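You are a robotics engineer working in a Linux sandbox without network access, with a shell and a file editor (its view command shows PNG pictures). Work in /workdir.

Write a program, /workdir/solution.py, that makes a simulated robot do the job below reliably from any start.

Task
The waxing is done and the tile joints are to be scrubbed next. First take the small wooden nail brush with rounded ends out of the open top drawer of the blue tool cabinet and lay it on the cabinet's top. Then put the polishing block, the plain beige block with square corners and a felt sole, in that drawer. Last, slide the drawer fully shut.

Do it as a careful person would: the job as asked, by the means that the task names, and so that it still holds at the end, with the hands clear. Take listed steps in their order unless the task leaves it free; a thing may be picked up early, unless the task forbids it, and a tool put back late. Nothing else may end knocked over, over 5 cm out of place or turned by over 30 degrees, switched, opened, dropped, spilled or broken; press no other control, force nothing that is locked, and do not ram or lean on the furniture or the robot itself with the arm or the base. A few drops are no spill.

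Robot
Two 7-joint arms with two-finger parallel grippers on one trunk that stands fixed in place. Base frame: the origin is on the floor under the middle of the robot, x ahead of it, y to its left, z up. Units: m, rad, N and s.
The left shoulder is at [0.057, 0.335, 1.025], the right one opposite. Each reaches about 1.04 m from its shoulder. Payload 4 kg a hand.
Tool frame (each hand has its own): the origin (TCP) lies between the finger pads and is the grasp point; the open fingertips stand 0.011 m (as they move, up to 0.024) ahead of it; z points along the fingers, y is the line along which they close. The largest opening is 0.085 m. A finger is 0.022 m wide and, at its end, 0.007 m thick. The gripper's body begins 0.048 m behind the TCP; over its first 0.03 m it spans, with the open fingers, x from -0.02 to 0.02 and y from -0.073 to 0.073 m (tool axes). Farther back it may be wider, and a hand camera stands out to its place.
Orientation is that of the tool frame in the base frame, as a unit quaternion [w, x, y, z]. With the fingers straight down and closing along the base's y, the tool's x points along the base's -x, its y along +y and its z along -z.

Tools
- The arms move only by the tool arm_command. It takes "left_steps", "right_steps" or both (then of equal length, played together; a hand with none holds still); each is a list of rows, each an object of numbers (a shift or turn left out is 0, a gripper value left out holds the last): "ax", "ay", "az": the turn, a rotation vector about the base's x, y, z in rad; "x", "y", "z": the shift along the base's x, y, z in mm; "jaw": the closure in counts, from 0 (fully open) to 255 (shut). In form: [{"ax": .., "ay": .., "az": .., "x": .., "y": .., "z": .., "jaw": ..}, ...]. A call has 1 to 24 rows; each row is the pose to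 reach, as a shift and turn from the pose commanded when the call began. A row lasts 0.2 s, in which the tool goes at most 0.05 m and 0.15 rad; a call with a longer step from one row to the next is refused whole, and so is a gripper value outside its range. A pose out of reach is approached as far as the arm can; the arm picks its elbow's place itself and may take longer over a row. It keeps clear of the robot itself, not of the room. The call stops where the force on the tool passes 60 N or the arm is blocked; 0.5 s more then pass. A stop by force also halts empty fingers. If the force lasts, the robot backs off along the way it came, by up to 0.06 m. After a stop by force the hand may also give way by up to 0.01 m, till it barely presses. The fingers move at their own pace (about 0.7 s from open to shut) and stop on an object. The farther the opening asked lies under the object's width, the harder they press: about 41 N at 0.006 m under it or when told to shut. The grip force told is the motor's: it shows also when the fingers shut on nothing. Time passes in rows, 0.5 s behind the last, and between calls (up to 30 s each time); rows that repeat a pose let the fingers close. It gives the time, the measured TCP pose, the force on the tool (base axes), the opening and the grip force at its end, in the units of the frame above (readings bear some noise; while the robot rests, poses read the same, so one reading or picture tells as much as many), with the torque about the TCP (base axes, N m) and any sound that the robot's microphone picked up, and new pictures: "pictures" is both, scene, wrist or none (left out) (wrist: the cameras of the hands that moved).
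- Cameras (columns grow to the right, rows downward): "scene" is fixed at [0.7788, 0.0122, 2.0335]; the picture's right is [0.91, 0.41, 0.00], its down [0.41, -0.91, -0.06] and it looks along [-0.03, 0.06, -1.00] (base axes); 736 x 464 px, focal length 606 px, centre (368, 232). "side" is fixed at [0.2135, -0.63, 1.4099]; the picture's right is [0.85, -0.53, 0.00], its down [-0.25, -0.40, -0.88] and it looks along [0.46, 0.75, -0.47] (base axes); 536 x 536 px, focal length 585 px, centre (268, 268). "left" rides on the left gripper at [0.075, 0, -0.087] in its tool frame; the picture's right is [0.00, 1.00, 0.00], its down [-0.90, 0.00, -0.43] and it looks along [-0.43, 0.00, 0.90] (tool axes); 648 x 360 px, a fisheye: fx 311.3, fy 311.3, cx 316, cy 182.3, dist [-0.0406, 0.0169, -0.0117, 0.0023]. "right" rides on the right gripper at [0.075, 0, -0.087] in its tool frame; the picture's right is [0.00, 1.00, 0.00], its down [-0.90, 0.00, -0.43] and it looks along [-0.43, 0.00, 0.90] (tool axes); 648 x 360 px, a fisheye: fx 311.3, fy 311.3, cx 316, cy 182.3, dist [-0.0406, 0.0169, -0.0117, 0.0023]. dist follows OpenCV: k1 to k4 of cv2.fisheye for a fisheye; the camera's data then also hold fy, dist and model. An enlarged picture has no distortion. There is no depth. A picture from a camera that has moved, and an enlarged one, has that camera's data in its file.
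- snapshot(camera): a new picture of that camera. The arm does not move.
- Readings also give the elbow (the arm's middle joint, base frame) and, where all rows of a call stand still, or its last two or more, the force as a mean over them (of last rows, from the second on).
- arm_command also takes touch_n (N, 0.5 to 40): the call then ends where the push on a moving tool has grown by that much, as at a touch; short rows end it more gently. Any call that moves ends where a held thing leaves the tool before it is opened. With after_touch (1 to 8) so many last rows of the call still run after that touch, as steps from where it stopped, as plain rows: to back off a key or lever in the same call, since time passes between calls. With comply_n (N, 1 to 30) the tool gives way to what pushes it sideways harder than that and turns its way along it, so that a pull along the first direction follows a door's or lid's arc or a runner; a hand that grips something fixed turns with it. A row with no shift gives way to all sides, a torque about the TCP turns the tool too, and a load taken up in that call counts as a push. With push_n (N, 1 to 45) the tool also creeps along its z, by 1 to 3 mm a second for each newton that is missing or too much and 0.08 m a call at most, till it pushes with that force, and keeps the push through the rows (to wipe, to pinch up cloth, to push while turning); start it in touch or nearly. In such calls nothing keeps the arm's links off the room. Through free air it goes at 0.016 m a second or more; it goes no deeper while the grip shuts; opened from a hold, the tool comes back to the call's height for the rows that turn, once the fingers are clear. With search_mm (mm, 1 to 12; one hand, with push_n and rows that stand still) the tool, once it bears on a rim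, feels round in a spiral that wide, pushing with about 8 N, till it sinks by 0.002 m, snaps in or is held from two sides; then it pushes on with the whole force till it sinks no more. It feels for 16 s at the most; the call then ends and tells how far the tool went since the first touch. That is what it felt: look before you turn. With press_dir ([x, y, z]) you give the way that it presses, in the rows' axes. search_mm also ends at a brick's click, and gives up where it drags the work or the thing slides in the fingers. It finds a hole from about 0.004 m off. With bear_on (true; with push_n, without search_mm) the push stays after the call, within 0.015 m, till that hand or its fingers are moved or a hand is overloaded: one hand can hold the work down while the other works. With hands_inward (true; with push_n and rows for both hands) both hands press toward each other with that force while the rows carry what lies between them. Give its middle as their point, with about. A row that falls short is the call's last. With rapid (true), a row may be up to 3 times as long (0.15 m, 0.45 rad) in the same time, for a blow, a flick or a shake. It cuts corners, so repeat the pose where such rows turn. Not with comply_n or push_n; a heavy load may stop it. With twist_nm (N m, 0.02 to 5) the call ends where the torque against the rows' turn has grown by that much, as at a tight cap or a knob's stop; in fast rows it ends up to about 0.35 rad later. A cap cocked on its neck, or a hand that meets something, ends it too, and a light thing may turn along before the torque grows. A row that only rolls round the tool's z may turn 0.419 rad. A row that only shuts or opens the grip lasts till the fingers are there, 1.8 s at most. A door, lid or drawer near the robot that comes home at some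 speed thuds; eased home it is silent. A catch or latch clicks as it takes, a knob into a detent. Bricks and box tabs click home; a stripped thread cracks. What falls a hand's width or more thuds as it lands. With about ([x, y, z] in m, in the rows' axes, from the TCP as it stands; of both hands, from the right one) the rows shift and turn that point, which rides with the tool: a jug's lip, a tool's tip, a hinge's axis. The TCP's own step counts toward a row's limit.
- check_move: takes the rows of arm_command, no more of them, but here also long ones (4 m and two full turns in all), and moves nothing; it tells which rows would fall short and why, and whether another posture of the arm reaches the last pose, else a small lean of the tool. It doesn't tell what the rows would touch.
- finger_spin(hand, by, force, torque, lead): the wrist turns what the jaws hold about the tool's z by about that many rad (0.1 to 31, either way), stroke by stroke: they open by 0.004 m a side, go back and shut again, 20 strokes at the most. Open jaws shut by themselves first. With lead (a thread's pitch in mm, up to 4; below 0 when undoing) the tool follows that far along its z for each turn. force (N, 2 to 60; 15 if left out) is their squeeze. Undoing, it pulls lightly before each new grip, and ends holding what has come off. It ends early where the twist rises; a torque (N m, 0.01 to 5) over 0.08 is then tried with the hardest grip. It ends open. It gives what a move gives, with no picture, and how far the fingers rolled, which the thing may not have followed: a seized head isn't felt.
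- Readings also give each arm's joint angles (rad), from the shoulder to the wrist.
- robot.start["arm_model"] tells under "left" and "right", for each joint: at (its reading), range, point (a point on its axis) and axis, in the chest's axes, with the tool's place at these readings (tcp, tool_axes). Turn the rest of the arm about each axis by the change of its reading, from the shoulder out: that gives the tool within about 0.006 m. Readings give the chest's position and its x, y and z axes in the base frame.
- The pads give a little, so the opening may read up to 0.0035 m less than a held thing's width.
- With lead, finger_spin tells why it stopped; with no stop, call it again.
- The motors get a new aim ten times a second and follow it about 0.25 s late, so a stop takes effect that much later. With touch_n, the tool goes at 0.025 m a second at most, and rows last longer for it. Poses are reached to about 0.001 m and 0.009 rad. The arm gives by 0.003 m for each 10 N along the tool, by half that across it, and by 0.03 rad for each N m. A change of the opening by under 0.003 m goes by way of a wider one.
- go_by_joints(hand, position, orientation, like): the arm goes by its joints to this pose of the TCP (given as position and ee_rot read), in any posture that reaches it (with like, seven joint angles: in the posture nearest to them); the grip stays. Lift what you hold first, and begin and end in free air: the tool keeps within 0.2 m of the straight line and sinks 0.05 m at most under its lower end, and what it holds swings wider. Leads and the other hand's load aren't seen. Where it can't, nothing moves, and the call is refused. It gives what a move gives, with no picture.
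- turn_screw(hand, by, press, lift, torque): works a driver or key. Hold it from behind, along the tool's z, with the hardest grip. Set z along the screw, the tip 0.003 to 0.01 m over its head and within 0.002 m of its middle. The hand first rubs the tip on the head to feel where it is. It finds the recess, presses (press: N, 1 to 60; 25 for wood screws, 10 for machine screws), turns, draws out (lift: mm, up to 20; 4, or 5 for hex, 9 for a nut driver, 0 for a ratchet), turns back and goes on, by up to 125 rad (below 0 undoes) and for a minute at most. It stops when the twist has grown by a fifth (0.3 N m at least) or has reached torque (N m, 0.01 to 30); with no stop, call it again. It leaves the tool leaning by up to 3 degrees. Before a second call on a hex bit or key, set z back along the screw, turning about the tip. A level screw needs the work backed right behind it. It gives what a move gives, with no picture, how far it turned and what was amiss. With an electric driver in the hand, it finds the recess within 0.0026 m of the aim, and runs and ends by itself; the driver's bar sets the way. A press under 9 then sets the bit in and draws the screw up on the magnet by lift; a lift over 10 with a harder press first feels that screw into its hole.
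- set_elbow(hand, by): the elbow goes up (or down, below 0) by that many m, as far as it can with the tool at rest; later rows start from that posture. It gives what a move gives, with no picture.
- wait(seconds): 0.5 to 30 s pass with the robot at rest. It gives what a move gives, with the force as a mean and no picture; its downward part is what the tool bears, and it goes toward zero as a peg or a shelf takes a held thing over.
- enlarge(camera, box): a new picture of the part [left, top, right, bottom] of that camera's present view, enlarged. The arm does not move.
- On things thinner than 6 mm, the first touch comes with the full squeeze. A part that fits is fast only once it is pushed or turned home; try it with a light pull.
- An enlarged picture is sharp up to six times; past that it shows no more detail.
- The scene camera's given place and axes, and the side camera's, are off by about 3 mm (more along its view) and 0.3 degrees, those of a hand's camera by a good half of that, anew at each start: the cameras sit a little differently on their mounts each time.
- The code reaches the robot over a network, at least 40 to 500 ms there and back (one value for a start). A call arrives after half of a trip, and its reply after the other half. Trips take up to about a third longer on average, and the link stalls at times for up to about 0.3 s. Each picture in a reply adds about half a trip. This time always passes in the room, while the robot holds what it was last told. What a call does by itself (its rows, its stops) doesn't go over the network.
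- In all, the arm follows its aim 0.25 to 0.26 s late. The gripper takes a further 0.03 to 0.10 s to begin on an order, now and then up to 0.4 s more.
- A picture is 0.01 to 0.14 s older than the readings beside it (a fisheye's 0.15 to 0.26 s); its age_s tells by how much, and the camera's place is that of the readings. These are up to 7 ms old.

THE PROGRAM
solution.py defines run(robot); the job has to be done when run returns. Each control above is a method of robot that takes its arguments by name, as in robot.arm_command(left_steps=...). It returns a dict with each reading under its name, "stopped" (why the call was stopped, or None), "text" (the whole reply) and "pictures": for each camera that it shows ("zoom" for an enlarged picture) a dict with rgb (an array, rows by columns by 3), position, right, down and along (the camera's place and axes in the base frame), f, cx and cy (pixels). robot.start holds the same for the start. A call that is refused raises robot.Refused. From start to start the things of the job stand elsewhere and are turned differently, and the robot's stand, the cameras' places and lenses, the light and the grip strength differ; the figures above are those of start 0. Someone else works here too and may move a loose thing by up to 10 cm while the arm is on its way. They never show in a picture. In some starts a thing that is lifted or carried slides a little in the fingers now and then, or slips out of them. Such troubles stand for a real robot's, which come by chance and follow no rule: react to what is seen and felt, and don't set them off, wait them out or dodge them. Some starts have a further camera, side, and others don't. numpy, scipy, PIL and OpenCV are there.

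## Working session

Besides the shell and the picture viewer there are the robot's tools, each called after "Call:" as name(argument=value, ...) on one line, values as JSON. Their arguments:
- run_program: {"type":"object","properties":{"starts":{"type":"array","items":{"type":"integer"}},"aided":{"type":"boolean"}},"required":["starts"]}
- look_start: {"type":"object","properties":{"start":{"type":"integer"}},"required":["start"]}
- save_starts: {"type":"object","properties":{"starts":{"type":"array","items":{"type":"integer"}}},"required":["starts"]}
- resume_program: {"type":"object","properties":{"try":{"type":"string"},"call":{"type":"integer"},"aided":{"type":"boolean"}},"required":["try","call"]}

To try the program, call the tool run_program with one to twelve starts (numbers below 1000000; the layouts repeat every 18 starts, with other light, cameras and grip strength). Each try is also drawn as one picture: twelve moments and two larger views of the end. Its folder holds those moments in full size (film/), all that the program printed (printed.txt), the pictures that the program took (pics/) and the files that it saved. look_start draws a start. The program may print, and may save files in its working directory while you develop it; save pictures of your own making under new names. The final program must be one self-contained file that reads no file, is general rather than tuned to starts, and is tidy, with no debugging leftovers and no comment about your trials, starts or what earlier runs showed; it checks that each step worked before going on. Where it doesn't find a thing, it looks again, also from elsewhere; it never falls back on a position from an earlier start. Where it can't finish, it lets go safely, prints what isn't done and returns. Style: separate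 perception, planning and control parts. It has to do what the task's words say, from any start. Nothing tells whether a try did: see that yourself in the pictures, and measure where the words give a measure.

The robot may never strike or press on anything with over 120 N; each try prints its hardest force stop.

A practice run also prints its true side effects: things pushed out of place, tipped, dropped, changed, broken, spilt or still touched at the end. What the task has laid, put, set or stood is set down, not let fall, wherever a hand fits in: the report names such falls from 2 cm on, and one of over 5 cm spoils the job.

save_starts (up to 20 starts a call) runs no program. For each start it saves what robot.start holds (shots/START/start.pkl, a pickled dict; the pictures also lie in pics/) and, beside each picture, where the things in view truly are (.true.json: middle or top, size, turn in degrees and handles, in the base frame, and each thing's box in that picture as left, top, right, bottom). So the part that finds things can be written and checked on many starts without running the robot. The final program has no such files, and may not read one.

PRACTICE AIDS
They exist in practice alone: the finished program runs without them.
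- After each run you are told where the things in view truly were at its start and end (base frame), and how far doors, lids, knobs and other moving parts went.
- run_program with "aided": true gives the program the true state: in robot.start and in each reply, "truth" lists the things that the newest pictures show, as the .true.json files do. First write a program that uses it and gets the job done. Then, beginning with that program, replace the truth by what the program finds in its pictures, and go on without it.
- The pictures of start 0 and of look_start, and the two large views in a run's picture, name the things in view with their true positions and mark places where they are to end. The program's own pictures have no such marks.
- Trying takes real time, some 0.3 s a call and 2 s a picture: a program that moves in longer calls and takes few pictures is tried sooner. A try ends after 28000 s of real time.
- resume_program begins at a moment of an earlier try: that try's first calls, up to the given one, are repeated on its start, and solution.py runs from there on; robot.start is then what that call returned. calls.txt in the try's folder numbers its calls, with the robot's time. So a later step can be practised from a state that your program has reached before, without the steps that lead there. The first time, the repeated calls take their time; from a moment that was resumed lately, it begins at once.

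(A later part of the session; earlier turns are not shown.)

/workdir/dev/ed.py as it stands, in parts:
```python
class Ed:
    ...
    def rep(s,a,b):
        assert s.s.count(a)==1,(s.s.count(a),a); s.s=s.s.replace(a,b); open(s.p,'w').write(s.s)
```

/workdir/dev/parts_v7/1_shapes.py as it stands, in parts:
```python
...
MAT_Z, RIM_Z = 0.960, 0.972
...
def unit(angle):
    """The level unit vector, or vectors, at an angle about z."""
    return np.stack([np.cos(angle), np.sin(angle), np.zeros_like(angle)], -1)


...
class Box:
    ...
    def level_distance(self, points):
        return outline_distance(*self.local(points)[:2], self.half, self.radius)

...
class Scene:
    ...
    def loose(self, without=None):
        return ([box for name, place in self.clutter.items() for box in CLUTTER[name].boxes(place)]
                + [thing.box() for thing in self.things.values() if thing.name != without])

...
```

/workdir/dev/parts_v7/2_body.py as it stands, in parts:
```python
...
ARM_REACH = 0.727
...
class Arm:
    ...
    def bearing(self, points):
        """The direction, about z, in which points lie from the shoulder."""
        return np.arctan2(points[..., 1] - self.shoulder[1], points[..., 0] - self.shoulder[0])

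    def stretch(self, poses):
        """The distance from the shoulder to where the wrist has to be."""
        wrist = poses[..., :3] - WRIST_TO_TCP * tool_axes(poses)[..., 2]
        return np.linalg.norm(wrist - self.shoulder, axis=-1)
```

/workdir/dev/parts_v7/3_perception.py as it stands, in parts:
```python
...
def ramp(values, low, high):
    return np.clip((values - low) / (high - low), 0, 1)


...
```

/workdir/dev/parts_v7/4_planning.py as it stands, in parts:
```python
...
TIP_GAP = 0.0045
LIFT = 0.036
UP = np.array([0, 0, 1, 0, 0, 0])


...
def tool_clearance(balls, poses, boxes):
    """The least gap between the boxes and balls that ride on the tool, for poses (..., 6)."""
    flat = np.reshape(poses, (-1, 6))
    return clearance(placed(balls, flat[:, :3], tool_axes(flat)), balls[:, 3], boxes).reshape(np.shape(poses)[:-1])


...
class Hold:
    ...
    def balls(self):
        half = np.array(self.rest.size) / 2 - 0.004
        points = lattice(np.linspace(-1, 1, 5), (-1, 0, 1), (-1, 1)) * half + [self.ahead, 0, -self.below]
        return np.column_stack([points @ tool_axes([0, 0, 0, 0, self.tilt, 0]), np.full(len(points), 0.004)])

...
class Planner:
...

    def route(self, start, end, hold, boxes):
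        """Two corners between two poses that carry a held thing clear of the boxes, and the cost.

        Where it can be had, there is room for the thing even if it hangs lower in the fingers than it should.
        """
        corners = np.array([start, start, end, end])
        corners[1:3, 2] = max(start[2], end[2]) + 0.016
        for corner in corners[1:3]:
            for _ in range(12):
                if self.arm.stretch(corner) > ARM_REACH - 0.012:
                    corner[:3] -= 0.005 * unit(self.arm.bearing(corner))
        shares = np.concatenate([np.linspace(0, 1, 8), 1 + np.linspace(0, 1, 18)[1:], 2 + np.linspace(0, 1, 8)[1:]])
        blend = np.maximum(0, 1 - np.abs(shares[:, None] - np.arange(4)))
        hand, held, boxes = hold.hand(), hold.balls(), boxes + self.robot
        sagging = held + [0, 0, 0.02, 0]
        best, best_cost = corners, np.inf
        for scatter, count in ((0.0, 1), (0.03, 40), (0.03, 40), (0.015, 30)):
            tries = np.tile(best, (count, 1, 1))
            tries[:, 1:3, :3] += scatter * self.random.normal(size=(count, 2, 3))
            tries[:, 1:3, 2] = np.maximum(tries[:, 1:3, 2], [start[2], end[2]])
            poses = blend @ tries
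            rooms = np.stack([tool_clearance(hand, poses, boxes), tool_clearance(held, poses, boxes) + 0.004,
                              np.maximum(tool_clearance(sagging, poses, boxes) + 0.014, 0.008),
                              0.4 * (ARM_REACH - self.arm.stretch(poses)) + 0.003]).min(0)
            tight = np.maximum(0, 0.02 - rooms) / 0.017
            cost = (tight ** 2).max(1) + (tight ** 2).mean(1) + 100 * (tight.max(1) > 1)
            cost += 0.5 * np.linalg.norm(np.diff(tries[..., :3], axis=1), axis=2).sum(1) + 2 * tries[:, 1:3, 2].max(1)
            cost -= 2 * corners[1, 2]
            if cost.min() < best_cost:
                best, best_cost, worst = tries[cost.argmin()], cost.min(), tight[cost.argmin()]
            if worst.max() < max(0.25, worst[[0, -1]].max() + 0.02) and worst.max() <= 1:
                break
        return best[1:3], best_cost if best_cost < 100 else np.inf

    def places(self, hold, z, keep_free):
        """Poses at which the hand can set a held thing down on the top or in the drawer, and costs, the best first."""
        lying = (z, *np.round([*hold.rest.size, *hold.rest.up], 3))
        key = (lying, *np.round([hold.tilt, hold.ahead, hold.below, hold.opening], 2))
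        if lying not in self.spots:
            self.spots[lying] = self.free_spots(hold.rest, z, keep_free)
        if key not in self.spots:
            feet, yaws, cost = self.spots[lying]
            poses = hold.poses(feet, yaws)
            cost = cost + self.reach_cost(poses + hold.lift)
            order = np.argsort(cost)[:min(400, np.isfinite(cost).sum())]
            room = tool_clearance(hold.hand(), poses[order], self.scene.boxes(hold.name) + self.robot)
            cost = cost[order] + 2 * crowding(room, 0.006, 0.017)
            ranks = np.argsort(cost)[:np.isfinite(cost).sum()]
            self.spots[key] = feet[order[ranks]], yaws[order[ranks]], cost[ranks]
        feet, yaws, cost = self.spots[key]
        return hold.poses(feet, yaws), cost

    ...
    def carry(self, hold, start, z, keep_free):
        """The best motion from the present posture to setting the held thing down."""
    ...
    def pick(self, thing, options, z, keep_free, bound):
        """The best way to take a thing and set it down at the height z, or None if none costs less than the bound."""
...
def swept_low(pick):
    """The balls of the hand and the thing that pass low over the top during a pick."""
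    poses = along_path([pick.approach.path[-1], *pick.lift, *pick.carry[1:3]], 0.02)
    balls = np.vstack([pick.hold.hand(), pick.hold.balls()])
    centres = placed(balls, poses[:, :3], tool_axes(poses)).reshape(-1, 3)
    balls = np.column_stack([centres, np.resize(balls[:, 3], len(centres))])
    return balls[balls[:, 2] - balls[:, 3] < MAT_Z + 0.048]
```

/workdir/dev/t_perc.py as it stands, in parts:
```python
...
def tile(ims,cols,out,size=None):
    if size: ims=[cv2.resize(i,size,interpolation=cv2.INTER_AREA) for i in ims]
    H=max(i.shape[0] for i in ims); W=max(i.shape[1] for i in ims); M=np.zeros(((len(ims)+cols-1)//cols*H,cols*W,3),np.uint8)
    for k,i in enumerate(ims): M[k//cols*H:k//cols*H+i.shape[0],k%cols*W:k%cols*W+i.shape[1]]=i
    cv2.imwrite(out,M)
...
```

```bash
cd /workdir && cat dev/parts/6_job.py
```

```text
# ======================================================================================
# The job
# ======================================================================================

LOOKOUTS = ((-0.36, 0.0, 1.22, 1.12), (-0.36, -0.16, 1.2, 0.9), (-0.36, 0.16, 1.2, 0.9),
            (-0.40, 0.0, 1.14, 0.4), (-0.45, 0.0, 1.06, 0.95))
ATTEMPTS = 16
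AWKWARD = 3.5


class Job:
    def __init__(self, robot):
        self.driver = Driver(robot)
        self.fixed = [name for name in ("scene", "side") if name in robot.start["pictures"]]
        self.scene = None
        self.overview = None
        self.corrections = {}
        self.tints = {}
        self.parks = {}
        self.parked = set()
        self.holding = {}
        self.way_back = {}
        self.failed = []

    # ---- looking ----

    def view(self, camera):
        balls = [self.driver.balls()]
        for hand, hold in self.holding.items():
            position, rotation = self.driver.frame(hand)
            balls.append(np.column_stack([placed(hold.balls(), position, rotation.as_matrix()),
                                          hold.balls()[:, 3] + 0.012]))
        view = View(self.driver.picture(camera), np.vstack(balls))
        if camera in self.corrections:
            view.shift(*self.corrections[camera])
        if self.overview:
            self.tints[camera] = max(view.tint_beside(self.overview, self.scene), self.tints.get(camera, (-1, None)),
                                     key=lambda each: each[0])
            view.balance(self.scene.cabinet, self.tints[camera][1])
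        return view

    def look(self, cameras):
        """Bring the scene up to date from new pictures. Gives the names of the things that were seen."""
        return self.update([self.view(camera) for camera in cameras])

    def update(self, views):
        held = [hold.name for hold in self.holding.values()]
        return update_scene(self.scene, [name for name in RESTS if name not in held], views)

    def find_cabinet(self):
        """Find the cabinet from where the arms are, or else with the hands drawn back."""
        for _ in range(4):
            fixed, moving = ([self.view(camera) for camera in cameras] for cameras in (self.fixed, HANDS))
            cabinet = (locate_cabinet(fixed[:1], moving) or locate_cabinet(fixed[1:], moving)
                       or locate_cabinet(moving, fixed))
            if cabinet:
                self.scene = Scene(cabinet)
                for view in fixed:
                    view.balance(cabinet)
                self.update(fixed[:1])
                self.overview = fixed[0]
                return
            for hand, arm in self.driver.arms.items():
                pose = self.driver.pose(hand)
                pose[:3] += 0.15 * (arm.shoulder - pose[:3]) * [1, 1, 0] + [0, 0, 0.03]
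                self.driver.move(hand, [pose], touch_n=10)
        raise Trouble("the cabinet with its open drawer is not to be seen")

    def survey(self):
        """Measure the cabinet with a hand camera, which is the more exact, and set the fixed cameras by it."""
        fixed = {camera: self.view(camera) for camera in self.fixed}
        self.overview, self.tints = fixed["scene"], {}
        self.overview.balance(self.scene.cabinet)
        for lookout in LOOKOUTS[:3]:
            hand = self.go_to_lookout(lookout)
            if hand is None:
                continue
            view = self.view(hand)
            cabinet, _, matched, visible = fit_cabinet(self.scene.cabinet, [view], 0.001)
            if matched > 0.6 and visible > 0.45:
                break
        else:
            raise Trouble("the cabinet could not be measured")
        for camera, each in fixed.items():
            believed, height, matched, visible = fit_cabinet(cabinet, [each])
            if matched > 0.5 and visible > 0.3:
                self.corrections[camera] = (believed, height, cabinet)
                each.shift(believed, height, cabinet)
        views = [view, fixed["scene"]]
        self.scene = Scene(replace(cabinet, out=measure_drawer(cabinet, views, 0.1)[0]))
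        self.update(views)
        self.scene.odd = unexplained(self.scene, views)

    def go_to_lookout(self, lookout):
        motion = self.engage_best(lambda planner: planner.lookout(*lookout))
        return motion and motion.hand

    def vantages(self):
        """Cameras to look with: from where the hands are, then with them out of the way, then from elsewhere."""
        yield ["scene", *(hand for hand in HANDS if hand not in self.parked)]
        self.park_all()
        yield sorted({"scene", *self.corrections})
        for lookout in LOOKOUTS:
            hand = self.go_to_lookout(lookout)
            if hand:
                yield [hand]

    def find(self, name):
        """Look for a thing till it is seen plainly, or else take its best sighting; it may lie far in the drawer."""
        for _ in range(2):
            sightings = []
            for cameras in self.vantages():
                thing = self.look(cameras).get(name)
                sightings += [thing] if thing else []
                if thing and thing.quality > PLAIN:
                    return thing
            self.scene.things.pop(name, None)
            if sightings:
                return self.scene.things.setdefault(name, max(sightings, key=lambda each: each.quality))
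            if not any(self.pull_drawer(out) for out in self.wider_openings()[-1:]):
                break
        raise Trouble(f"the {name} is not to be found")

    # ---- getting about ----

    def planner(self, hand, scene=None):
        """A planner for one hand that takes the other to be parked, once it has a place for that."""
        joints = {each: self.parks[each] if each != hand and each in self.parks else self.driver.joints(each)
                  for each in HANDS}
        return Planner(hand, self.driver.arms, joints, scene or self.scene, self.failed)

    def planners(self, scene=None):
        return [self.planner(hand, scene) for hand in HANDS]

    def travel(self, hand, posture):
        """Take an arm through free air to a posture. Tells whether it got there."""
        self.withdraw(hand)
        self.parked.discard(hand)
        for _ in range(3):
            joints = {each: self.driver.joints(each) for each in HANDS}
            way = Planner(hand, self.driver.arms, joints, self.scene).transit(posture)
            if way is None:
                return False
            if self.driver.travel(hand, way):
                return True
        return False

    def withdraw(self, hand):
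        """Take the hand out from among the things, by the way that was noted for it."""
        corners = self.way_back.pop(hand, None)
        if corners:
            self.driver.move(hand, corners)

    def park(self, hand):
        if hand in self.parked:
            return True
        self.withdraw(hand)
        for posture in [self.parks[hand]] if hand in self.parks else self.planner(hand).parking(self.overview.eye):
            if self.travel(hand, posture):
                self.parks[hand] = self.driver.joints(hand)
                self.parked.add(hand)
                return True
        return False

    def park_all(self):
        if not all([self.park(hand) for hand in HANDS]) and not all(self.park(hand) for hand in HANDS):
            raise Trouble("an arm has no clear way")

    def engage(self, motion, opening=OPEN):
        """Park the other arm and bring this one to the start of a motion. Tells whether that worked."""
        if not np.isfinite(motion.cost) or not all(self.park(hand) for hand in HANDS if hand != motion.hand):
            return False
        if not self.travel(motion.hand, motion.posture):
            if not (self.park(motion.hand) and self.travel(motion.hand, motion.posture)):
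                return False
        if abs(self.driver.opening(motion.hand) - opening) > 0.003:
            self.driver.jaws(motion.hand, opening)
        return True

    def engage_best(self, plan, opening=OPEN):
        """Bring the hand that is better placed for a planned motion to its start. Gives the motion, or None."""
        motions = sorted(map(plan, self.planners()), key=lambda each: each.cost + 0.2 * (each.hand in self.parked))
        return next((motion for motion in motions if self.engage(motion, opening)), None)

    # ---- moving a thing ----

    def plan(self, scene, name, z):
        """The best pick of a thing, and the room on the top that the block's pick will need afterwards."""
        thing, block, keep_free = scene.things[name], scene.things.get(BLOCK), ()
        if name == BRUSH and block:
            later = plan_pick(self.planners(scene), block, FLOOR_Z)
            keep_free = swept_low(later) if later else [(*block.foot, 0.12)]
        pick = plan_pick(self.planners(scene), thing, z, True, keep_free) if thing.tipped else None
        return pick or plan_pick(self.planners(scene), thing, z, False, keep_free), keep_free

    def transfer(self, name, z):
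        """Move a thing to the top or into the drawer, till it has been set down and is seen to lie there properly."""
        was_set_down = False
        for attempt in range(ATTEMPTS):
            thing = self.find(name)
            if was_set_down and thing.z == z and not thing.tipped:
                return
            pick, keep_free = self.plan(self.scene, name, z)
            cost = pick.cost if pick else np.inf
            awkward = cost > AWKWARD + 0.3 * attempt
            if awkward and (self.make_room(thing, z, cost) or self.drag(thing, z, cost, keep_free)):
                was_set_down = False
                continue
            if pick is None:
                break
            pick = self.approach(pick)
            was_set_down = bool(pick) and self.grasp(pick) and self.carry(pick, z, keep_free)
        thing = self.find(name)
        if thing.z != z:
            raise Trouble(f"no safe way was found to move the {name}")
        if thing.tipped:
            print(f"The {name} could not be set on its sole.")

    def make_room(self, thing, z, cost):
        """Draw the drawer farther out if a thing in it is then much easier to take. Tells whether that was done."""
        outs = self.wider_openings() if thing.z < LINTEL_Z else []
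        picks = [self.plan(self.scene.with_drawer(out), thing.name, z)[0] for out in outs]
        costs = [pick.cost + 5 * (out - outs[0]) if pick else np.inf for pick, out in zip(picks, outs)]
        if outs and min(costs) < cost - 1:
            return self.pull_drawer(outs[np.argmin(costs)])
        under_top = self.scene.cabinet.to_local(thing.foot)[0] > -BODY_U - 0.06
        return bool(outs) and under_top and np.isinf(cost) and self.pull_drawer(outs[-1])

    def drag(self, thing, z, cost, keep_free):
        """Slide a thing under the fingertips if it is then much easier to take. Tells whether that was tried."""
        motion = plan_drag(self.planners(), thing, z, cost - 1.2, keep_free)
        if motion is None or not self.engage(motion, 0.0):
            return False
        hand, driver, (standoff, over, start, end, clear) = motion.hand, self.driver, motion.path
        seen = self.look(["scene", hand]).get(thing.name)
        if seen and seen.rest.size == thing.rest.size and np.linalg.norm(seen.foot - thing.foot) < 0.006:
            self.way_back[hand] = [standoff]
            if driver.move(hand, [over], touch_n=5.0):
                self.way_back[hand] = [over, standoff]
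                if driver.feel(hand, start - 0.006 * UP, 3.0) and abs(driver.pose(hand)[2] - start[2]) < 0.005:
                    driver.rub(hand, end, 5.0)
                    self.way_back[hand].insert(0, driver.pose(hand) + (clear - end))
            self.withdraw(hand)
            seen = self.look(["scene", hand]).get(thing.name)
        if not seen or np.linalg.norm(seen.foot - thing.foot) < 0.01:
            self.failed.append(motion)
        driver.jaws(hand, OPEN)
        return True

    def approach(self, pick):
        """Bring the open hand just over the thing, looking on the way. Gives the corrected pick, or None."""
        hand, name = pick.approach.hand, pick.thing.name
        if not self.engage(pick.approach, pick.hold.opening):
            self.failed.append(pick.approach)
            return None
        for stage in (1, 2):
            views = [self.view("scene"), self.view(hand)]
            thing = self.update(views).get(name)
            if thing:
                close = fit_thing(thing, views[1:], self.scene.blinds(thing), (0.005, 0.003, 0.002))
                thing = close if close.quality > SURE else thing
            corrected = thing and self.planner(hand).adjusted(pick, thing)
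            if corrected:
                standoff, via, near, _ = corrected.approach.path
                self.way_back[hand] = [via, standoff]
            if not (corrected and self.driver.move(hand, [via, near][stage - 1:])):
                if not thing or np.linalg.norm(thing.foot - pick.thing.foot) < 0.008:
                    self.failed.append(pick.approach)
                self.withdraw(hand)
                return None
            pick = corrected
        return pick

    def grasp(self, pick):
        """Go down round the thing and close on it. Tells whether the fingers hold something of its width."""
        hand, hold = pick.approach.hand, pick.hold
        near, grasp = pick.approach.path[2:]
        self.way_back[hand] = [near, *self.way_back[hand]]
        if self.straddle(hand, near, grasp, hold.opening - hold.width < 0.01):
            if -0.006 < self.driver.jaws(hand, 0.0) - hold.width < 0.008:
                self.holding[hand] = hold
                del self.scene.things[hold.name]
                return True
            self.driver.jaws(hand, hold.opening)
        self.failed.append(pick.approach)
        self.withdraw(hand)
        return False

    def straddle(self, hand, near, grasp, tight):
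        """Lower the open fingers round a thing; where it is a tight fit and one meets it, try a little to each side."""
        across = np.append(tool_axes(grasp)[:, 1], np.zeros(3))
        for aside in (0.0, 0.003, -0.003) if tight else (0.0,):
            self.driver.move(hand, [near + aside * across], 0.012)
            self.driver.feel(hand, grasp + aside * across, 5.0, fine=0.008)
            if np.linalg.norm((self.driver.pose(hand) - grasp - aside * across)[:3]) < 0.005:
                return True
        return False

    def grips(self, hand):
        return self.driver.opening(hand) > 0.6 * self.holding[hand].width

    def keeps_hold(self, hand):
        """Whether the thing is still in the fingers; if it is gone, the hand backs away."""
        if self.grips(hand):
            return True
        print(f"The {self.holding.pop(hand).name} has slipped out of the fingers.")
        self.way_back[hand] = self.planner(hand).way_out(self.driver.pose(hand), 0.0)
        self.withdraw(hand)
        self.driver.jaws(hand, OPEN)
        return False

    def carry(self, pick, z, keep_free):
        """Lift the held thing, carry it to a free place and set it down. Tells whether it got there."""
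        hand, hold, driver = pick.approach.hand, pick.hold, self.driver
        driver.move(hand, pick.lift, 0.012)
        path = pick.carry
        for _ in range(3):
            if not self.keeps_hold(hand):
                return False
            self.look(["scene", hand])
            planner = self.planner(hand)
            if path is None or not planner.still_clear(hold, path):
                path = planner.carry(hold, driver.pose(hand), z, keep_free).path
            if path is None:
                break
            arrived = driver.move(hand, path[:-1], 0.02)
            if not self.keeps_hold(hand):
                return False
            if arrived and self.set_down(hand, path, z):
                return True
            keep_free, path = [*keep_free, (*hold.thing(path[-1], z).foot, 0.04)], None
        if self.keeps_hold(hand):
            self.put_back(hand)
        return False

    def set_down(self, hand, path, z):
        """Lower the held thing till it touches and let go, unless it touches far too early."""
        hold, driver, (above, place) = self.holding[hand], self.driver, path[-2:]
        driver.feel(hand, place - 0.012 * UP, 2.5)
        if self.grips(hand) and driver.pose(hand)[2] > place[2] + 0.006:
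            driver.feel(hand, place, 9.0)
        if not self.grips(hand) or driver.pose(hand)[2] > place[2] + 0.028:
            driver.move(hand, [above], 0.012)
            return False
        driver.jaws(hand, hold.opening)
        del self.holding[hand]
        self.scene.things[hold.name] = hold.thing(place, z)
        driver.move(hand, [above], 0.012)
        self.way_back[hand] = [path[-3], *self.planner(hand).way_out(path[-3], hold.opening)]
        self.withdraw(hand)
        return True

    def put_back(self, hand):
        """Set the held thing down on what is right under it."""
        hold, high = self.holding.pop(hand), self.driver.pose(hand)
        self.driver.feel(hand, high - (high[2] - FLOOR_Z) * UP, 3.0)
        self.driver.jaws(hand, hold.opening)
        self.driver.move(hand, [high], 0.012)
        self.way_back[hand] = self.planner(hand).way_out(high, hold.opening)
        self.withdraw(hand)

    # ---- the drawer ----

    def wider_openings(self):
        """How much farther out the drawer can be, and still be clear of the robot and be pushed home again."""
        scenes = [self.scene.with_drawer(out) for out in self.scene.cabinet.out + np.array([0.035, 0.07, 0.105])]
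        return [scene.cabinet.out for scene in scenes
                if scene.cabinet.out < FULLY_OUT - 0.012 and clear_of_trunk(scene.cabinet)
                and any(np.isfinite(planner.push().cost) for planner in self.planners(scene))]

    def pull_drawer(self, out):
        """Draw the drawer out that far. Tells whether it moved."""
        cabinet = self.scene.cabinet
        motion = self.engage_best(lambda planner: planner.pull(out), 0.0)
        if motion is None:
            return False
        hand, (over, behind, drawn) = motion.hand, motion.path
        if not self.driver.feel(hand, behind, 5.0, fine=0.004):
            self.driver.feel(hand, drawn, 20.0, fine=0.004)
        free = self.driver.pose(hand)
        free[:3] += 0.012 * unit(cabinet.yaw)
        self.driver.move(hand, [free, free + (over - behind)])
        self.driver.jaws(hand, OPEN)
        out, _ = measure_drawer(cabinet, [self.view("scene"), self.view(hand)], 0.1)
        self.scene = self.scene.with_drawer(out)
        return out > cabinet.out + 0.01

    def shut_drawer(self):
        """Push the drawer home gently, till both the fingers' place and the pictures show it shut."""
        for force in (12.0, 20.0, 30.0):
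            cabinet = self.scene.cabinet
            motion = self.engage_best(Planner.push, 0.0)
            if motion is None:
                raise Trouble("the drawer's pull is out of reach")
            hand, (over, before, shut) = motion.hand, motion.path
            inward = np.append(unit(cabinet.yaw), np.zeros(3))
            if not self.driver.feel(hand, before, 5.0, fine=0.004):
                self.driver.feel(hand, shut + 0.008 * inward, force, fine=0.04)
            reached = self.driver.pose(hand)
            left = (shut - reached) @ inward
            back = reached - min(0.05, (reached - before) @ inward) * inward
            self.driver.move(hand, [back, back + over - before])
            out, plain = measure_drawer(cabinet, [self.view("scene"), self.view(hand)])
            if left < 0.007 and (out < 0.008 or plain < 0.2):
                self.scene = self.scene.with_drawer(0.0)
                return
            self.scene = self.scene.with_drawer(out if plain > 0.2 else left)
        raise Trouble("the drawer does not shut")

    # ---- the whole ----

    def steps(self):
        """The task's steps in their order, each with what is left undone if it fails."""
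        return (("the nail brush is not on the cabinet's top", self.lay_brush),
                ("the polishing block is not in the drawer", self.stow_block),
                ("the drawer is not shut", self.shut_drawer))

    def lay_brush(self):
        self.find_cabinet()
        self.park_all()
        self.survey()
        self.transfer(BRUSH, MAT_Z)

    def stow_block(self):
        self.transfer(BLOCK, FLOOR_Z)
        if BRUSH not in self.scene.things or self.scene.things[BRUSH].z != MAT_Z:
            self.transfer(BRUSH, MAT_Z)

    def let_go(self):
        """Set down whatever is held right where it is, and take the hands away."""
        for hand in list(self.holding):
            self.put_back(hand)
        if self.scene:
            for hand in HANDS:
                self.park(hand)


def run(robot):
    job = Job(robot)
    steps = job.steps()
    for done, (_, step) in enumerate(steps):
        try:
            step()
        except (Trouble, robot.Refused) as trouble:
            print(f"Not finished, as {trouble}: " + "; ".join(undone for undone, _ in steps[done:]) + ".")
            break
    try:
        job.let_go()
    except robot.Refused as trouble:
        print(f"The hands could not be taken away: {trouble}")
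```

```bash
cd /workdir && cat dev/parts/5_control.py dev/t_route.py dev/route_before.txt dev/ed.py dev/build.sh dev/resume.py
```

```text
# ======================================================================================
# Control
# ======================================================================================

JAW_OPENINGS, JAW_COUNTS = (0.0, 0.002, 0.0382, 0.0526, OPEN), (255, 240, 140, 100, 0)
ROW_KEYS = ("x", "y", "z", "ax", "ay", "az")


class Trouble(Exception):
    """A step that can't be finished."""


class Driver:
    """Moves the arms and the fingers, takes pictures, and keeps the newest readings."""

    def __init__(self, robot):
        self.robot, self.reading = robot, robot.start
        self.arms = {hand: Arm(robot.start["arm_model"][hand], robot.start["chest position"],
                               robot.start["chest axes"]) for hand in HANDS}

    def joints(self, hand):
        return np.array(self.reading[f"{hand}_joint angles"], float)

    def opening(self, hand):
        return self.reading[f"{hand}_opening"]

    def frame(self, hand):
        w, x, y, z = self.reading[f"{hand}_ee_rot"]
        return np.array(self.reading[f"{hand}_position"], float), Rotation.from_quat([x, y, z, w])

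    def pose(self, hand):
        position, rotation = self.frame(hand)
        return pose_of(position, rotation.as_matrix())

    def balls(self):
        return np.vstack([self.arms[hand].balls(self.joints(hand), self.opening(hand)) for hand in HANDS])

    def picture(self, camera):
        """A picture; a hand camera's lags behind its place, so the arm comes to rest first."""
        if camera in HANDS:
            self.reading = self.robot.wait(seconds=0.5)
        return self.robot.snapshot(camera=camera)["pictures"][camera]

    def jaws(self, hand, opening):
        counts = round(float(np.interp(opening, JAW_OPENINGS, JAW_COUNTS)))
        self.reading = self.robot.arm_command(**{f"{hand}_steps": [{"jaw": counts}]})
        return self.opening(hand)

    def play(self, hand, poses, **options):
        """Pass through poses, one in a row. Tells whether the last one was reached with no stop."""
        for first in range(0, len(poses), 24):
            part = poses[first:first + 24]
            position, rotation = self.frame(hand)
            turns = (Rotation.from_matrix(tool_axes(part)) * rotation.inv()).as_rotvec()
            rows = np.column_stack([1000 * (part[:, :3] - position), turns]).tolist()
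            self.reading = self.robot.arm_command(**{f"{hand}_steps": [dict(zip(ROW_KEYS, row)) for row in rows]},
                                                  **options)
            position, rotation = self.frame(hand)
            askew = (Rotation.from_matrix(tool_axes(part[-1])) * rotation.inv()).magnitude()
            if self.reading["stopped"] or np.linalg.norm(position - part[-1, :3]) > 0.005 or askew > 0.06:
                return False
        return True

    def move(self, hand, corners, step=0.025, **options):
        """Go along straight legs, coming to rest at each corner. Tells whether the end was reached."""
        last = self.pose(hand)
        last[3] = corners[0][3] + wrap(last[3] - corners[0][3])
        for corner in corners:
            if np.abs(corner - last) @ [1, 1, 1, 0.05, 0.05, 0.05] > 0.0015:
                if not self.play(hand, along_path([last, corner], step, 3.5 * step)[1:], **options):
                    return False
                last = corner
        return True

    def feel(self, hand, goal, force, fine=0.02):
        """Go slowly toward a pose, more slowly over the last stretch. Tells whether a touch ended the move."""
        start = self.pose(hand)
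        start[3] = goal[3] + wrap(start[3] - goal[3])
        share = min(1.0, fine / max(np.linalg.norm(goal[:3] - start[:3]), 1e-6))
        slow = goal + share * (start - goal)
        poses = np.vstack([along_path([start, slow], 0.005)[1:], along_path([slow, goal], 0.002)[1:]])
        self.play(hand, poses, touch_n=force)
        return bool(self.reading["stopped"])

    def rub(self, hand, goal, force):
        """Press down where the fingertips touch and, once the force has built up, go to a pose with it."""
        start = self.pose(hand)
        start[3] = goal[3] + wrap(start[3] - goal[3])
        poses = np.vstack([[start] * 4, along_path([start, goal], 0.0065)[1:]])
        self.play(hand, poses, push_n=force, press_dir=[0, 0, -1])

    def travel(self, hand, postures):
        """Go by the joints through postures, in stages short enough to keep to the planned way."""
        arm = self.arms[hand]
        for goal in postures:
            start = self.joints(hand)
            count = int(np.ceil(max(np.abs(goal - start)[:6].max() / 0.7, abs(goal - start)[6] / 2.0)))
            for stage in np.linspace(start, goal, count + 1)[1:]:
                (position,), (axes,), _, _ = arm.forward(stage[None])
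                x, y, z, w = Rotation.from_matrix(axes).as_quat().tolist()
                try:
                    self.reading = self.robot.go_by_joints(hand=hand, position=position.tolist(),
                                                           orientation=[w, x, y, z], like=stage.tolist())
                except self.robot.Refused:
                    return False
                points = arm.forward(np.array([self.joints(hand), stage]))[2]
                if (self.reading["stopped"] or np.linalg.norm(points[0] - points[1], axis=1).max() > 0.06
                        or np.abs(self.joints(hand) - stage)[3:].max() > 0.6):
                    return False
        return True


from t_plan import *
def stats(p,sc):
    if p is None: return 'NONE'
    poses=S.along_path(p.carry[1:-2],0.005); loose=[b for b in sc.loose(p.thing.name) if b.z[1]>S.MAT_Z+0.005]
    c=S.placed(p.hold.balls(),poses[:,:3],S.tool_axes(poses)).mean(1)
    over=(np.min([b.level_distance(c) for b in loose],0)<0.015).sum()*5
    sag=S.tool_clearance(p.hold.balls(),poses-0.03*S.UP,loose).min()
    return f'{p.approach.hand[0]} c{p.cost:.1f} over{over} sag{sag*1000:.0f} top{p.carry[:,2].max():.3f} len{np.linalg.norm(np.diff(p.carry[:,:3],axis=0),axis=1).sum():.2f}'
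if __name__=='__main__':
  for s in [int(a) for a in sys.argv[1:]] or range(18):
    sc=scene_of(s); A,J=parked(s,sc,False)
    PL=lambda: [S.Planner(h,A,J,sc) for h in S.HANDS]
    t=time.process_time(); b=S.plan_pick(PL(),sc.things[S.BLOCK],S.FLOOR_Z)
    r=S.plan_pick(PL(),sc.things[S.BRUSH],S.MAT_Z,False,S.swept_low(b) if b else ())
    print(s,'B',stats(b,sc),'| N',stats(r,sc),f'{time.process_time()-t:.0f}s',flush=True)
0 B r c2.6 over0 sag32 top1.045 len0.41 | N l c1.6 over0 sag34 top1.045 len0.57 4s
1 B l c2.6 over0 sag51 top1.032 len0.44 | N l c1.0 over0 sag69 top1.044 len0.46 4s
2 B l c1.6 over0 sag52 top1.021 len0.39 | N r c2.5 over0 sag68 top1.029 len0.42 5s
3 B l c0.4 over0 sag37 top1.039 len0.30 | N l c1.9 over0 sag32 top1.042 len0.31 4s
4 B l c1.2 over0 sag48 top1.030 len0.34 | N r c1.7 over215 sag-10 top1.040 len0.61 8s
5 B r c2.7 over110 sag2 top1.059 len0.47 | N l c0.9 over0 sag80 top1.041 len0.44 4s
6 B l c2.9 over0 sag27 top1.021 len0.35 | N l c4.1 over0 sag80 top1.045 len0.42 14s
7 B l c2.4 over0 sag46 top1.032 len0.34 | N l c1.0 over0 sag68 top1.025 len0.55 5s
8 B r c1.6 over0 sag52 top1.036 len0.38 | N l c1.1 over0 sag30 top1.041 len0.52 6s
9 B l c2.0 over0 sag48 top1.032 len0.30 | N l c2.0 over0 sag-2 top1.058 len0.50 20s
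10 B r c2.1 over0 sag36 top1.050 len0.34 | N r c1.1 over120 sag-2 top1.067 len0.53 13s
11 B l c2.4 over0 sag26 top1.039 len0.42 | N l c0.8 over0 sag49 top1.041 len0.61 7s
12 B l c3.0 over0 sag45 top1.020 len0.41 | N l c3.2 over140 sag-7 top1.041 len0.49 6s
13 B l c2.1 over0 sag75 top1.050 len0.29 | N l c0.5 over0 sag9 top1.041 len0.41 5s
14 B r c1.6 over0 sag36 top1.036 len0.48 | N l c1.2 over0 sag33 top1.041 len0.59 6s
15 B l c1.7 over0 sag22 top1.045 len0.43 | N l c0.5 over0 sag80 top1.041 len0.46 5s
16 B l c4.4 over0 sag29 top1.033 len0.50 | N l c2.1 over0 sag14 top1.034 len0.68 5s
17 B r c3.4 over0 sag14 top1.061 len0.68 | N r c0.4 over0 sag46 top1.041 len0.34 7s
class Ed:
    def __init__(s,p): s.p='/workdir/dev/parts/'+p if not p.startswith('/') else p; s.s=open(s.p).read()
    def rep(s,a,b):
        assert s.s.count(a)==1,(s.s.count(a),a); s.s=s.s.replace(a,b); open(s.p,'w').write(s.s)
cd /workdir; cat dev/parts/[0-9]*.py > dev/sol.py
case "$1" in dev) ;; log) cat dev/sol.py dev/hook.py > solution.py;; *) cp dev/sol.py solution.py;; esac


# ---- dev: resume support ----
_run = run
def run(robot):
    s0 = _pickle.load(open("/workdir/shots/0/start.pkl", "rb"))
    if "arm_model" not in robot.start:
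        robot.start["arm_model"] = s0["arm_model"]
    for k in ("chest position", "chest axes"):
        if k not in robot.start: robot.start[k] = robot.wait(seconds=0.5)[k]
    robot.start["pictures"] = {"scene": None}
    def lay(self):
        self.find_cabinet(); self.park_all(); self.survey()
    Job.lay_brush = lay
    _run(robot)
```

```bash
cd /workdir && cat dev/parts/1_shapes.py
```

```text
"""Take the nail brush out of the tool cabinet's top drawer and lay it on the cabinet,
put the polishing block into that drawer, and slide the drawer shut.

The parts, in order: shapes, the robot's body, perception, planning, control, the job.
Units are m, rad and N; places are in the base frame unless they are called u and v.
"""
import itertools
from dataclasses import dataclass, field, replace

import cv2
import numpy as np
from scipy.spatial.transform import Rotation

# ======================================================================================
# Shapes
# ======================================================================================

# The cabinet in its own frame: the origin is in the middle of its top, u points the way
# the drawer shuts, v to the left. The drawer's u values hold when it is shut.
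MAT_Z, RIM_Z = 0.960, 0.972
MAT_U, MAT_V = 0.221, 0.331
BODY_U, BODY_V = 0.230, 0.340
LINTEL_Z = 0.935
FLOOR_Z, WALL_Z, PANEL_Z = 0.852, 0.917, 0.933
INSIDE_U, INSIDE_V = -0.211, 0.300
PANEL_U, PANEL_V = (-0.230, -0.214), 0.316
PULL_U, PULL_V, PULL_Z = -0.264, 0.290, (0.910, 0.931)
FULLY_OUT = 0.375


def unit(angle):
    """The level unit vector, or vectors, at an angle about z."""
    return np.stack([np.cos(angle), np.sin(angle), np.zeros_like(angle)], -1)


def wrap(angle, period=2 * np.pi):
    return (angle + period / 2) % period - period / 2


def turned(points, angle):
    """Points (..., 3) turned about z."""
    c, s = np.cos(angle), np.sin(angle)
    x, y, z = np.moveaxis(np.asarray(points, float), -1, 0)
    return np.stack(np.broadcast_arrays(c * x - s * y, s * x + c * y, z), -1)


def lattice(*ranges):
    """All combinations of the given values, one in a row."""
    return np.stack(np.meshgrid(*ranges, indexing="ij"), -1).reshape(-1, len(ranges))


def outline_distance(x, y, half, radius):
    """Signed distance from a rectangle with rounded corners."""
    dx, dy = np.abs(x) - half[0] + radius, np.abs(y) - half[1] + radius
    return np.hypot(np.maximum(dx, 0), np.maximum(dy, 0)) + np.minimum(np.maximum(dx, dy), 0) - radius


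@dataclass(frozen=True)
class Box:
    """An upright box. radius rounds its upright edges and bevel its level ones; margin is extra room to leave."""
    name: str
    x: float
    y: float
    yaw: float
    half: tuple
    z: tuple
    radius: float = 0.0
    margin: float = 0.0
    bevel: float = 0.0

    def local(self, points):
        c, s = np.cos(self.yaw).item(), np.sin(self.yaw).item()
        dx, dy = points[..., 0] - float(self.x), points[..., 1] - float(self.y)
        return c * dx + s * dy, c * dy - s * dx, points[..., 2]

    def level_distance(self, points):
        return outline_distance(*self.local(points)[:2], self.half, self.radius)

    def distance(self, points):
        side = self.level_distance(points) + self.bevel
        up = np.maximum(self.z[0] - points[..., 2], points[..., 2] - self.z[1]) + self.bevel
        return np.hypot(np.maximum(side, 0), np.maximum(up, 0)) + np.minimum(np.maximum(side, up), 0) - self.bevel

    def hides(self, points, eye):
        """Whether the box stands between each point and the eye."""
        enter, leave = 0.0, 1.0
        spans = ((-self.half[0], self.half[0]), (-self.half[1], self.half[1]), self.z)
        for a, b, (low, high) in zip(self.local(points), self.local(eye), spans):
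            step = np.where(np.abs(b - a) < 1e-9, 1e-9, b - a)
            first, second = (low - a) / step, (high - a) / step
            enter = np.maximum(enter, np.minimum(first, second))
            leave = np.minimum(leave, np.maximum(first, second))
        return enter < leave


@dataclass(frozen=True)
class Cabinet:
    """Where the cabinet stands and how far its top drawer is out."""
    x: float
    y: float
    yaw: float
    out: float

    def to_base(self, uvz):
        return turned(uvz, self.yaw) + [self.x, self.y, 0]

    def to_local(self, points):
        return turned(np.asarray(points, float) - [self.x, self.y, 0], -self.yaw)

    def box(self, name, u, v, z, margin=0.0):
        x, y, _ = self.to_base([np.mean(u), np.mean(v), 0])
        return Box(name, x, y, self.yaw, (float(np.ptp(u)) / 2, float(np.ptp(v)) / 2), z, 0.0, margin)

    def body(self):
        across, along, rim = (-BODY_V, BODY_V), (-BODY_U, BODY_U), (LINTEL_Z, RIM_Z)
        return [self.box("mat", (-MAT_U, MAT_U), (-MAT_V, MAT_V), (LINTEL_Z, MAT_Z)),
                self.box("rim", (-BODY_U, -MAT_U), across, rim),
                self.box("rim", (MAT_U, BODY_U), across, rim),
                self.box("rim", along, (-BODY_V, -MAT_V), (0.0, RIM_Z)),
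                self.box("rim", along, (MAT_V, BODY_V), (0.0, RIM_Z))]

    def drawer(self):
        front, sides = INSIDE_U - self.out, (INSIDE_U - self.out, -BODY_U + 0.1)
        return [self.box("floor", (front, MAT_U), (-PANEL_V, PANEL_V), (0.8, FLOOR_Z)),
                self.box("wall", sides, (-PANEL_V, -INSIDE_V), (0.8, WALL_Z)),
                self.box("wall", sides, (INSIDE_V, PANEL_V), (0.8, WALL_Z)),
                self.box("panel", (PANEL_U[0] - self.out, front), (-PANEL_V, PANEL_V), (0.8, PANEL_Z)),
                self.box("pull", (PULL_U - self.out, PANEL_U[0] - self.out), (-PULL_V, PULL_V), PULL_Z)]

    def neighbours(self):
        """The rack, the wall and the work table, which the cabinet stands between."""
        return [self.box("rack", (-0.235, 0.24), (-1.5, -0.435), (0.0, 2.0), 0.015),
                self.box("room wall", (0.25, 1.0), (-2.0, 2.0), (0.0, 3.0), 0.015),
                self.box("table", (-1.9, -0.53), (0.33, 1.1), (0.0, 0.93), 0.01),
                self.box("table things", (-1.9, -0.62), (0.48, 1.1), (0.0, 1.12), 0.01)]


@dataclass(frozen=True)
class Build:
    """A rounded wooden body on a sole of bristles or felt, and the colour cues that these two show."""
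    name: str
    size: tuple
    sole_height: float
    sole_inset: float
    radius: float
    bevel: float
    cues: tuple

    def parts(self):
        """The corners of the body and of the sole when the thing stands upright."""
        half, low, high = np.array(self.size[:2]) / 2, self.sole_height, self.size[2]
        body = []
        for z, inset in ((low, self.bevel), (low + self.bevel, 0), (high - self.bevel, 0), (high, self.bevel)):
            for angle in np.radians([0, 30, 60, 90]):
                x, y = half - self.radius + (self.radius - inset) * unit(angle)[:2]
                body += [(a * x, b * y, z) for a in (-1, 1) for b in (-1, 1)]
        return np.array(body), lattice((-1, 1), (-1, 1), (0, 1)) * [*(half - self.sole_inset), low]


def skin(corners):
    """Points spread over the box round some corners, and for each its share of the area as a normal vector."""
    middle, half = (corners.max(0) + corners.min(0)) / 2, np.ptp(corners, axis=0) / 2
    shares = np.linspace(-0.75, 0.75, 4)
    faces = [np.roll(lattice((-1, 1), shares, shares), axis, 1) for axis in range(3)]
    return middle + np.vstack(faces) * half, np.trunc(np.vstack(faces)) * half.prod() / half / 4


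class Rest:
    """One way in which the brush or the block can lie: turned from upright, with its footprint's middle as origin."""

    def __init__(self, build, turn=Rotation.identity()):
        self.build, self.name, self.turn = build, build.name, turn
        self.up = turn.apply([0, 0, 1])
        self.upright = self.up[2] > 0.9
        self.size = tuple((np.abs(turn.as_matrix().round()) @ build.size).tolist())
        self.radius = build.radius if abs(self.up[2]) > 0.9 else build.bevel
        parts = build.parts()
        corners = turn.apply(np.vstack(parts))
        origin = [*(corners.min(0) + corners.max(0))[:2] / 2, corners[:, 2].min()]
        self.body, self.sole = (turn.apply(part) - origin for part in parts)
        self.skins = [(turn.apply(points[outer]) - origin, turn.apply(areas[outer]))
                      for (points, areas), side in zip(map(skin, parts), (1, -1))
                      for outer in [side * areas[:, 2] >= 0]]

    @property
    def tips_needed(self):
        """How many quarter turns end over end it needs: the brush may lie any way, the block belongs on its sole."""
        return 0 if self.upright or self.name == BRUSH else 1 if self.size[2] == self.build.size[0] else 2

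    def rotated(self, axis, degrees):
        return Rest(self.build, Rotation.from_euler(axis, degrees, degrees=True) * self.turn)


def rests(build, *turns):
    return [Rest(build), *(Rest(build).rotated(*turn) for turn in turns)]


BRUSH, BLOCK = "nail brush", "polishing block"
RESTS = {BRUSH: rests(Build(BRUSH, (0.095, 0.036, 0.034), 0.015, 0.004, 0.012, 0.005, ("brown", "bristles")),
                      ("x", 90), ("x", 77), ("x", 180)),
         BLOCK: rests(Build(BLOCK, (0.080, 0.050, 0.032), 0.008, 0.0, 0.003, 0.003, ("beige", "felt")),
                      ("x", 90), ("x", 180), ("y", 90))}


@dataclass(frozen=True)
class Thing:
    """The brush or the block where it lies; z is the height of what it lies on.

    quality tells from 0 to 1 how well it fits the pictures, extent how much of them it accounts for.
    """
    rest: Rest
    x: float
    y: float
    z: float
    yaw: float
    quality: float = 1.0
    extent: float = 0.0

    @property
    def name(self):
        return self.rest.name

    @property
    def foot(self):
        return np.array([self.x, self.y, self.z])

    @property
    def tipped(self):
        return self.rest.tips_needed > 0

    def box(self):
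        length, width, height = self.rest.size
        return Box(self.name, self.x, self.y, self.yaw, (length / 2, width / 2),
                   (self.z, self.z + height), self.rest.radius)


@dataclass(frozen=True)
class Clutter:
    """Something else that stands on the top.

    It shows by a cue over a footprint at some heights, and takes the room of its parts, each
    (offset along it, half size, heights, radius, bevel). One with hulls is then set on their
    outline, from so many tries round a rough place that may be off by the blur.
    """
    name: str
    cue: str
    levels: tuple
    seen_half: tuple
    seen_radius: float
    parts: tuple
    margin: float = 0.0
    hulls: tuple = ()
    edge_cue: str = ""
    tries: int = 1
    blur: float = 0.0

    def boxes(self, place):
        x, y, yaw = place
        return [Box(self.name, x + offset * np.cos(yaw), y + offset * np.sin(yaw), yaw, half,
                    (MAT_Z + low, MAT_Z + high), radius, self.margin, bevel)
                for offset, half, (low, high), radius, bevel in self.parts]


def oval(half_x, half_y, z):
    return unit(np.linspace(0, 2 * np.pi, 24, endpoint=False)) * [half_x, half_y, 0] + [0, 0, z]


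CLUTTER = {item.name: item for item in (
    Clutter("tin", "yellow", (0.027,), (0.052, 0.052), 0.052, ((0, (0.056, 0.056), (0, 0.030), 0.056, 0),)),
    Clutter("hand brush", "red", (0.062,), (0.140, 0.016), 0.004,
            ((0.062, (0.081, 0.019), (0, 0.062), 0.004, 0.003), (-0.025, (0.035, 0.013), (0.045, 0.067), 0.008, 0.009),
             (-0.072, (0.033, 0.013), (0.051, 0.073), 0.008, 0.009),
             (-0.114, (0.029, 0.013), (0.056, 0.078), 0.010, 0.009)), 0.002,
            (lattice((-0.018, 0.140), (-0.017, 0.017), (0.043, 0.058)),
             np.vstack([lattice([-0.137], (-0.009, 0.009), (0.064, 0.074)),
                        lattice([0.0], (-0.009, 0.009), (0.050, 0.064))])),
            "red", 2, 0.008),
    Clutter("card", "white", (0.0,), (0.063, 0.038), 0.004, ((0, (0.064, 0.039), (0, 0.001), 0.004, 0),)),
    Clutter("ink pad", "blue", (0.012,), (0.047, 0.029), 0.004, ((0, (0.056, 0.110), (0, 0.017), 0.004, 0),)),
    Clutter("bottle", "bottle", (0.005, 0.015), (0.05, 0.03), 0.03,
            ((0, (0.058, 0.034), (0, 0.2), 0.034, 0), (0, (0.07, 0.03), (0.16, 0.275), 0.03, 0)), 0.008,
            (np.vstack([oval(0.056, 0.031, 0.004), oval(0.056, 0.031, 0.11), oval(0.014, 0.014, 0.205)]),),
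            "light", 8, 0.04),
    Clutter("stamp", "wood", (0.02, 0.03), (0.030, 0.015), 0.004, ((0, (0.034, 0.020), (0, 0.080), 0.004, 0),),
            0.002))}


@dataclass
class Scene:
    """What is known of the cabinet, and by name of the things and the clutter on it and in it.

    odd marks the cells of the cabinet's grid where something unknown may stand on the top.
    """
    cabinet: Cabinet
    clutter: dict = field(default_factory=dict)
    things: dict = field(default_factory=dict)
    odd: np.ndarray = np.False_

    def loose(self, without=None):
        return ([box for name, place in self.clutter.items() for box in CLUTTER[name].boxes(place)]
                + [thing.box() for thing in self.things.values() if thing.name != without])

    def boxes(self, without=None):
        return self.cabinet.body() + self.cabinet.drawer() + self.cabinet.neighbours() + self.loose(without)

    def blinds(self, thing):
        """What may stand between a camera and a thing."""
        if thing.z < LINTEL_Z:
            return self.cabinet.body() + self.cabinet.drawer()[1:]
        return [box for box in self.loose(thing.name) if box.z[1] > MAT_Z + 0.02]

    def with_drawer(self, out):
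        """The scene after the drawer has been slid to be this far out, with what lies in it."""
        dx, dy, _ = (self.cabinet.out - out) * unit(self.cabinet.yaw)
        things = {name: replace(thing, x=thing.x + dx, y=thing.y + dy) if thing.z < LINTEL_Z else thing
                  for name, thing in self.things.items()}
        return replace(self, cabinet=replace(self.cabinet, out=out), clutter=dict(self.clutter), things=things)
```

```bash
cd /workdir/dev && export OMP_NUM_THREADS=1 && cat > /tmp/e1.py <<'EOF'
from ed import Ed
e=Ed('4_planning.py')
s=e.s
a=s.index('    def route(self'); b=s.index('    def places(self')
e.rep(s[a:b], '''    def route(self, start, end, hold, boxes):
        """Three corners between two poses that carry a held thing clear of the boxes, and the cost."""
        corners = np.array([start, start, (start + end) / 2, end, end])
        corners[1:-1, 2] = max(start[2], end[2]) + 0.016
        for corner in corners[1:-1]:
            for _ in range(12):
                if self.arm.stretch(corner) > ARM_REACH - 0.012:
                    corner[:3] -= 0.005 * unit(self.arm.bearing(corner))
        shares = np.concatenate([np.linspace(0, 1, 8), 1 + np.linspace(0, 2, 21)[1:], 3 + np.linspace(0, 1, 8)[1:]])
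        blend, aloft = np.maximum(0, 1 - np.abs(shares[:, None] - np.arange(5))), (shares >= 1) & (shares <= 3)
        hand, held, boxes = hold.hand(), hold.balls(), boxes + self.robot
        best, best_cost = corners, np.inf
        for scatter, detour, count in ((0, 0, 1), (0, 0.12, 30), (0.03, 0, 40), (0.03, 0, 30), (0.012, 0.03, 30)):
            shifts = np.array([[1, 0], [0.5, 0.5], [0, 1]]) @ self.random.normal(0, scatter, (count, 2, 3))
            shifts[:, 1] += self.random.normal(0, detour, (count, 3)) * [1, 1, 0.1]
            tries = np.tile(best, (count, 1, 1))
            tries[:, 1:-1, :3] += shifts
            tries[:, 1:-1, 2] = np.maximum(tries[:, 1:-1, 2], [start[2], min(start[2], end[2]), end[2]])
            poses = blend @ tries
            rooms = np.stack([tool_clearance(hand, poses, boxes), tool_clearance(held, poses, boxes) + 0.004,
                              0.4 * (ARM_REACH - self.arm.stretch(poses)) + 0.003]).min(0)
            tight, risk = np.maximum(0, 0.02 - rooms) / 0.017, self.slip_risk(hold, poses[:, aloft], boxes)
            cost = (tight ** 2).max(1) + (tight ** 2).mean(1) + 100 * (tight.max(1) > 1) + risk
            cost += 0.5 * np.linalg.norm(np.diff(tries[..., :3], axis=1), axis=2).sum(1)
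            cost += 2 * (tries[:, 1:-1, 2].max(1) - corners[1, 2])
            k = cost.argmin()
            if cost[k] < best_cost:
                best, best_cost = tries[k], cost[k]
                if tight[k].max() <= min(1, max(0.25, tight[k, [0, -1]].max() + 0.02)) and risk[k] < 0.1:
                    break
        return best[1:-1], best_cost if best_cost < 100 else np.inf

    def slip_risk(self, hold, ways, boxes):
        """For ways (n, m, 6), a cost for what a held thing would meet if it hung low in the fingers, or fell."""
        gap = tool_clearance(hold.balls(), ways - SAG * UP, boxes).min(1)
        middles = ways[..., :3] + hold.ahead * unit(ways[..., 3])
        over = np.zeros(ways.shape[:2])
        for box in self.scene.loose(hold.name):
            if box.z[1] > MAT_Z + 0.005:
                over = np.maximum(over, ramp(box.level_distance(middles), 0.05, 0.01))
        steps = np.linalg.norm(np.diff(middles[..., :2], axis=1), axis=2)
        return 1.5 * np.minimum(1, ramp(gap, 0.008, -0.004)) + 4 * (steps * over[:, 1:]).sum(1)

''')
e.rep("LIFT = 0.036\n","LIFT = 0.036\nSAG = 0.03\n")
e.rep("*pick.carry[1:3]]","*pick.carry[1:-2]]")
EOF
python /tmp/e1.py 2>&1 || PYTHONPATH=$PYTHONPATH:. python /tmp/e1.py; grep -n "def ramp" -A4 parts/*.py; grep -n "SAG" parts/*.py
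```

```text
Traceback (most recent call last):
  File "/tmp/e1.py", line 1, in <module>
    from ed import Ed
ModuleNotFoundError: No module named 'ed'
parts/3_perception.py:11:def ramp(values, low, high):
parts/3_perception.py-12-    return np.clip((values - low) / (high - low), 0, 1)
parts/3_perception.py-13-
parts/3_perception.py-14-
parts/3_perception.py-15-class View:
parts/4_planning.py:9:SAG = 0.03
parts/4_planning.py:405:        gap = tool_clearance(hold.balls(), ways - SAG * UP, boxes).min(1)
```

```bash
cd /workdir/dev && export OMP_NUM_THREADS=1 && python - <<'EOF'
from ed import Ed
Ed('4_planning.py').rep("1.5 * np.minimum(1, ramp(gap, 0.008, -0.004))","1.5 * ramp(gap, 0.008, -0.004)")
EOF
sh build.sh dev; cd /workdir/dev; (python t_route.py 0 1 2 3 4 5 6 7 8 > /tmp/a.txt 2>&1 &  python t_route.py 9 10 11 12 13 14 15 16 17 > /tmp/b.txt 2>&1; wait); cat /tmp/a.txt /tmp/b.txt
```

```text
0 B r c2.6 over0 sag32 top1.045 len0.41 | N l c1.6 over0 sag34 top1.045 len0.57 5s
1 B l c2.6 over0 sag51 top1.032 len0.44 | N l c1.0 over0 sag59 top1.044 len0.52 4s
2 B l c1.6 over0 sag54 top1.037 len0.44 | N r c3.3 over0 sag76 top1.050 len0.49 11s
3 B l c0.4 over0 sag37 top1.039 len0.30 | N l c1.9 over0 sag32 top1.042 len0.31 4s
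4 B l c1.2 over0 sag50 top1.041 len0.33 | N r c1.8 over0 sag34 top1.065 len0.78 17s
5 B r c2.9 over0 sag22 top1.081 len0.68 | N l c0.9 over0 sag80 top1.041 len0.44 5s
6 B l c3.0 over0 sag27 top1.056 len0.40 | N l c4.1 over0 sag80 top1.045 len0.42 15s
7 B l c2.4 over0 sag46 top1.032 len0.34 | N l c1.0 over0 sag24 top1.041 len0.50 4s
8 B r c1.7 over0 sag35 top1.064 len0.37 | N l c1.1 over0 sag30 top1.041 len0.52 6s
9 B l c2.0 over0 sag48 top1.032 len0.30 | N r c2.3 over0 sag63 top1.077 len0.45 30s
10 B r c2.1 over0 sag36 top1.050 len0.34 | N r c1.5 over15 sag12 top1.076 len0.68 39s
11 B l c2.5 over0 sag14 top1.049 len0.50 | N l c0.8 over0 sag49 top1.041 len0.61 9s
12 B l c3.0 over0 sag14 top1.041 len0.42 | N l c3.4 over0 sag6 top1.105 len0.76 9s
13 B l c2.1 over0 sag75 top1.050 len0.29 | N l c0.5 over0 sag9 top1.041 len0.41 5s
14 B r c1.6 over0 sag36 top1.036 len0.48 | N l c1.2 over0 sag33 top1.041 len0.59 6s
15 B l c1.7 over0 sag22 top1.045 len0.43 | N l c0.5 over0 sag80 top1.041 len0.46 5s
16 B l c4.5 over0 sag40 top1.044 len0.59 | N l c2.2 over0 sag13 top1.069 len0.55 7s
17 B r c3.1 over0 sag8 top1.057 len0.67 | N r c0.4 over0 sag46 top1.041 len0.34 6s
```

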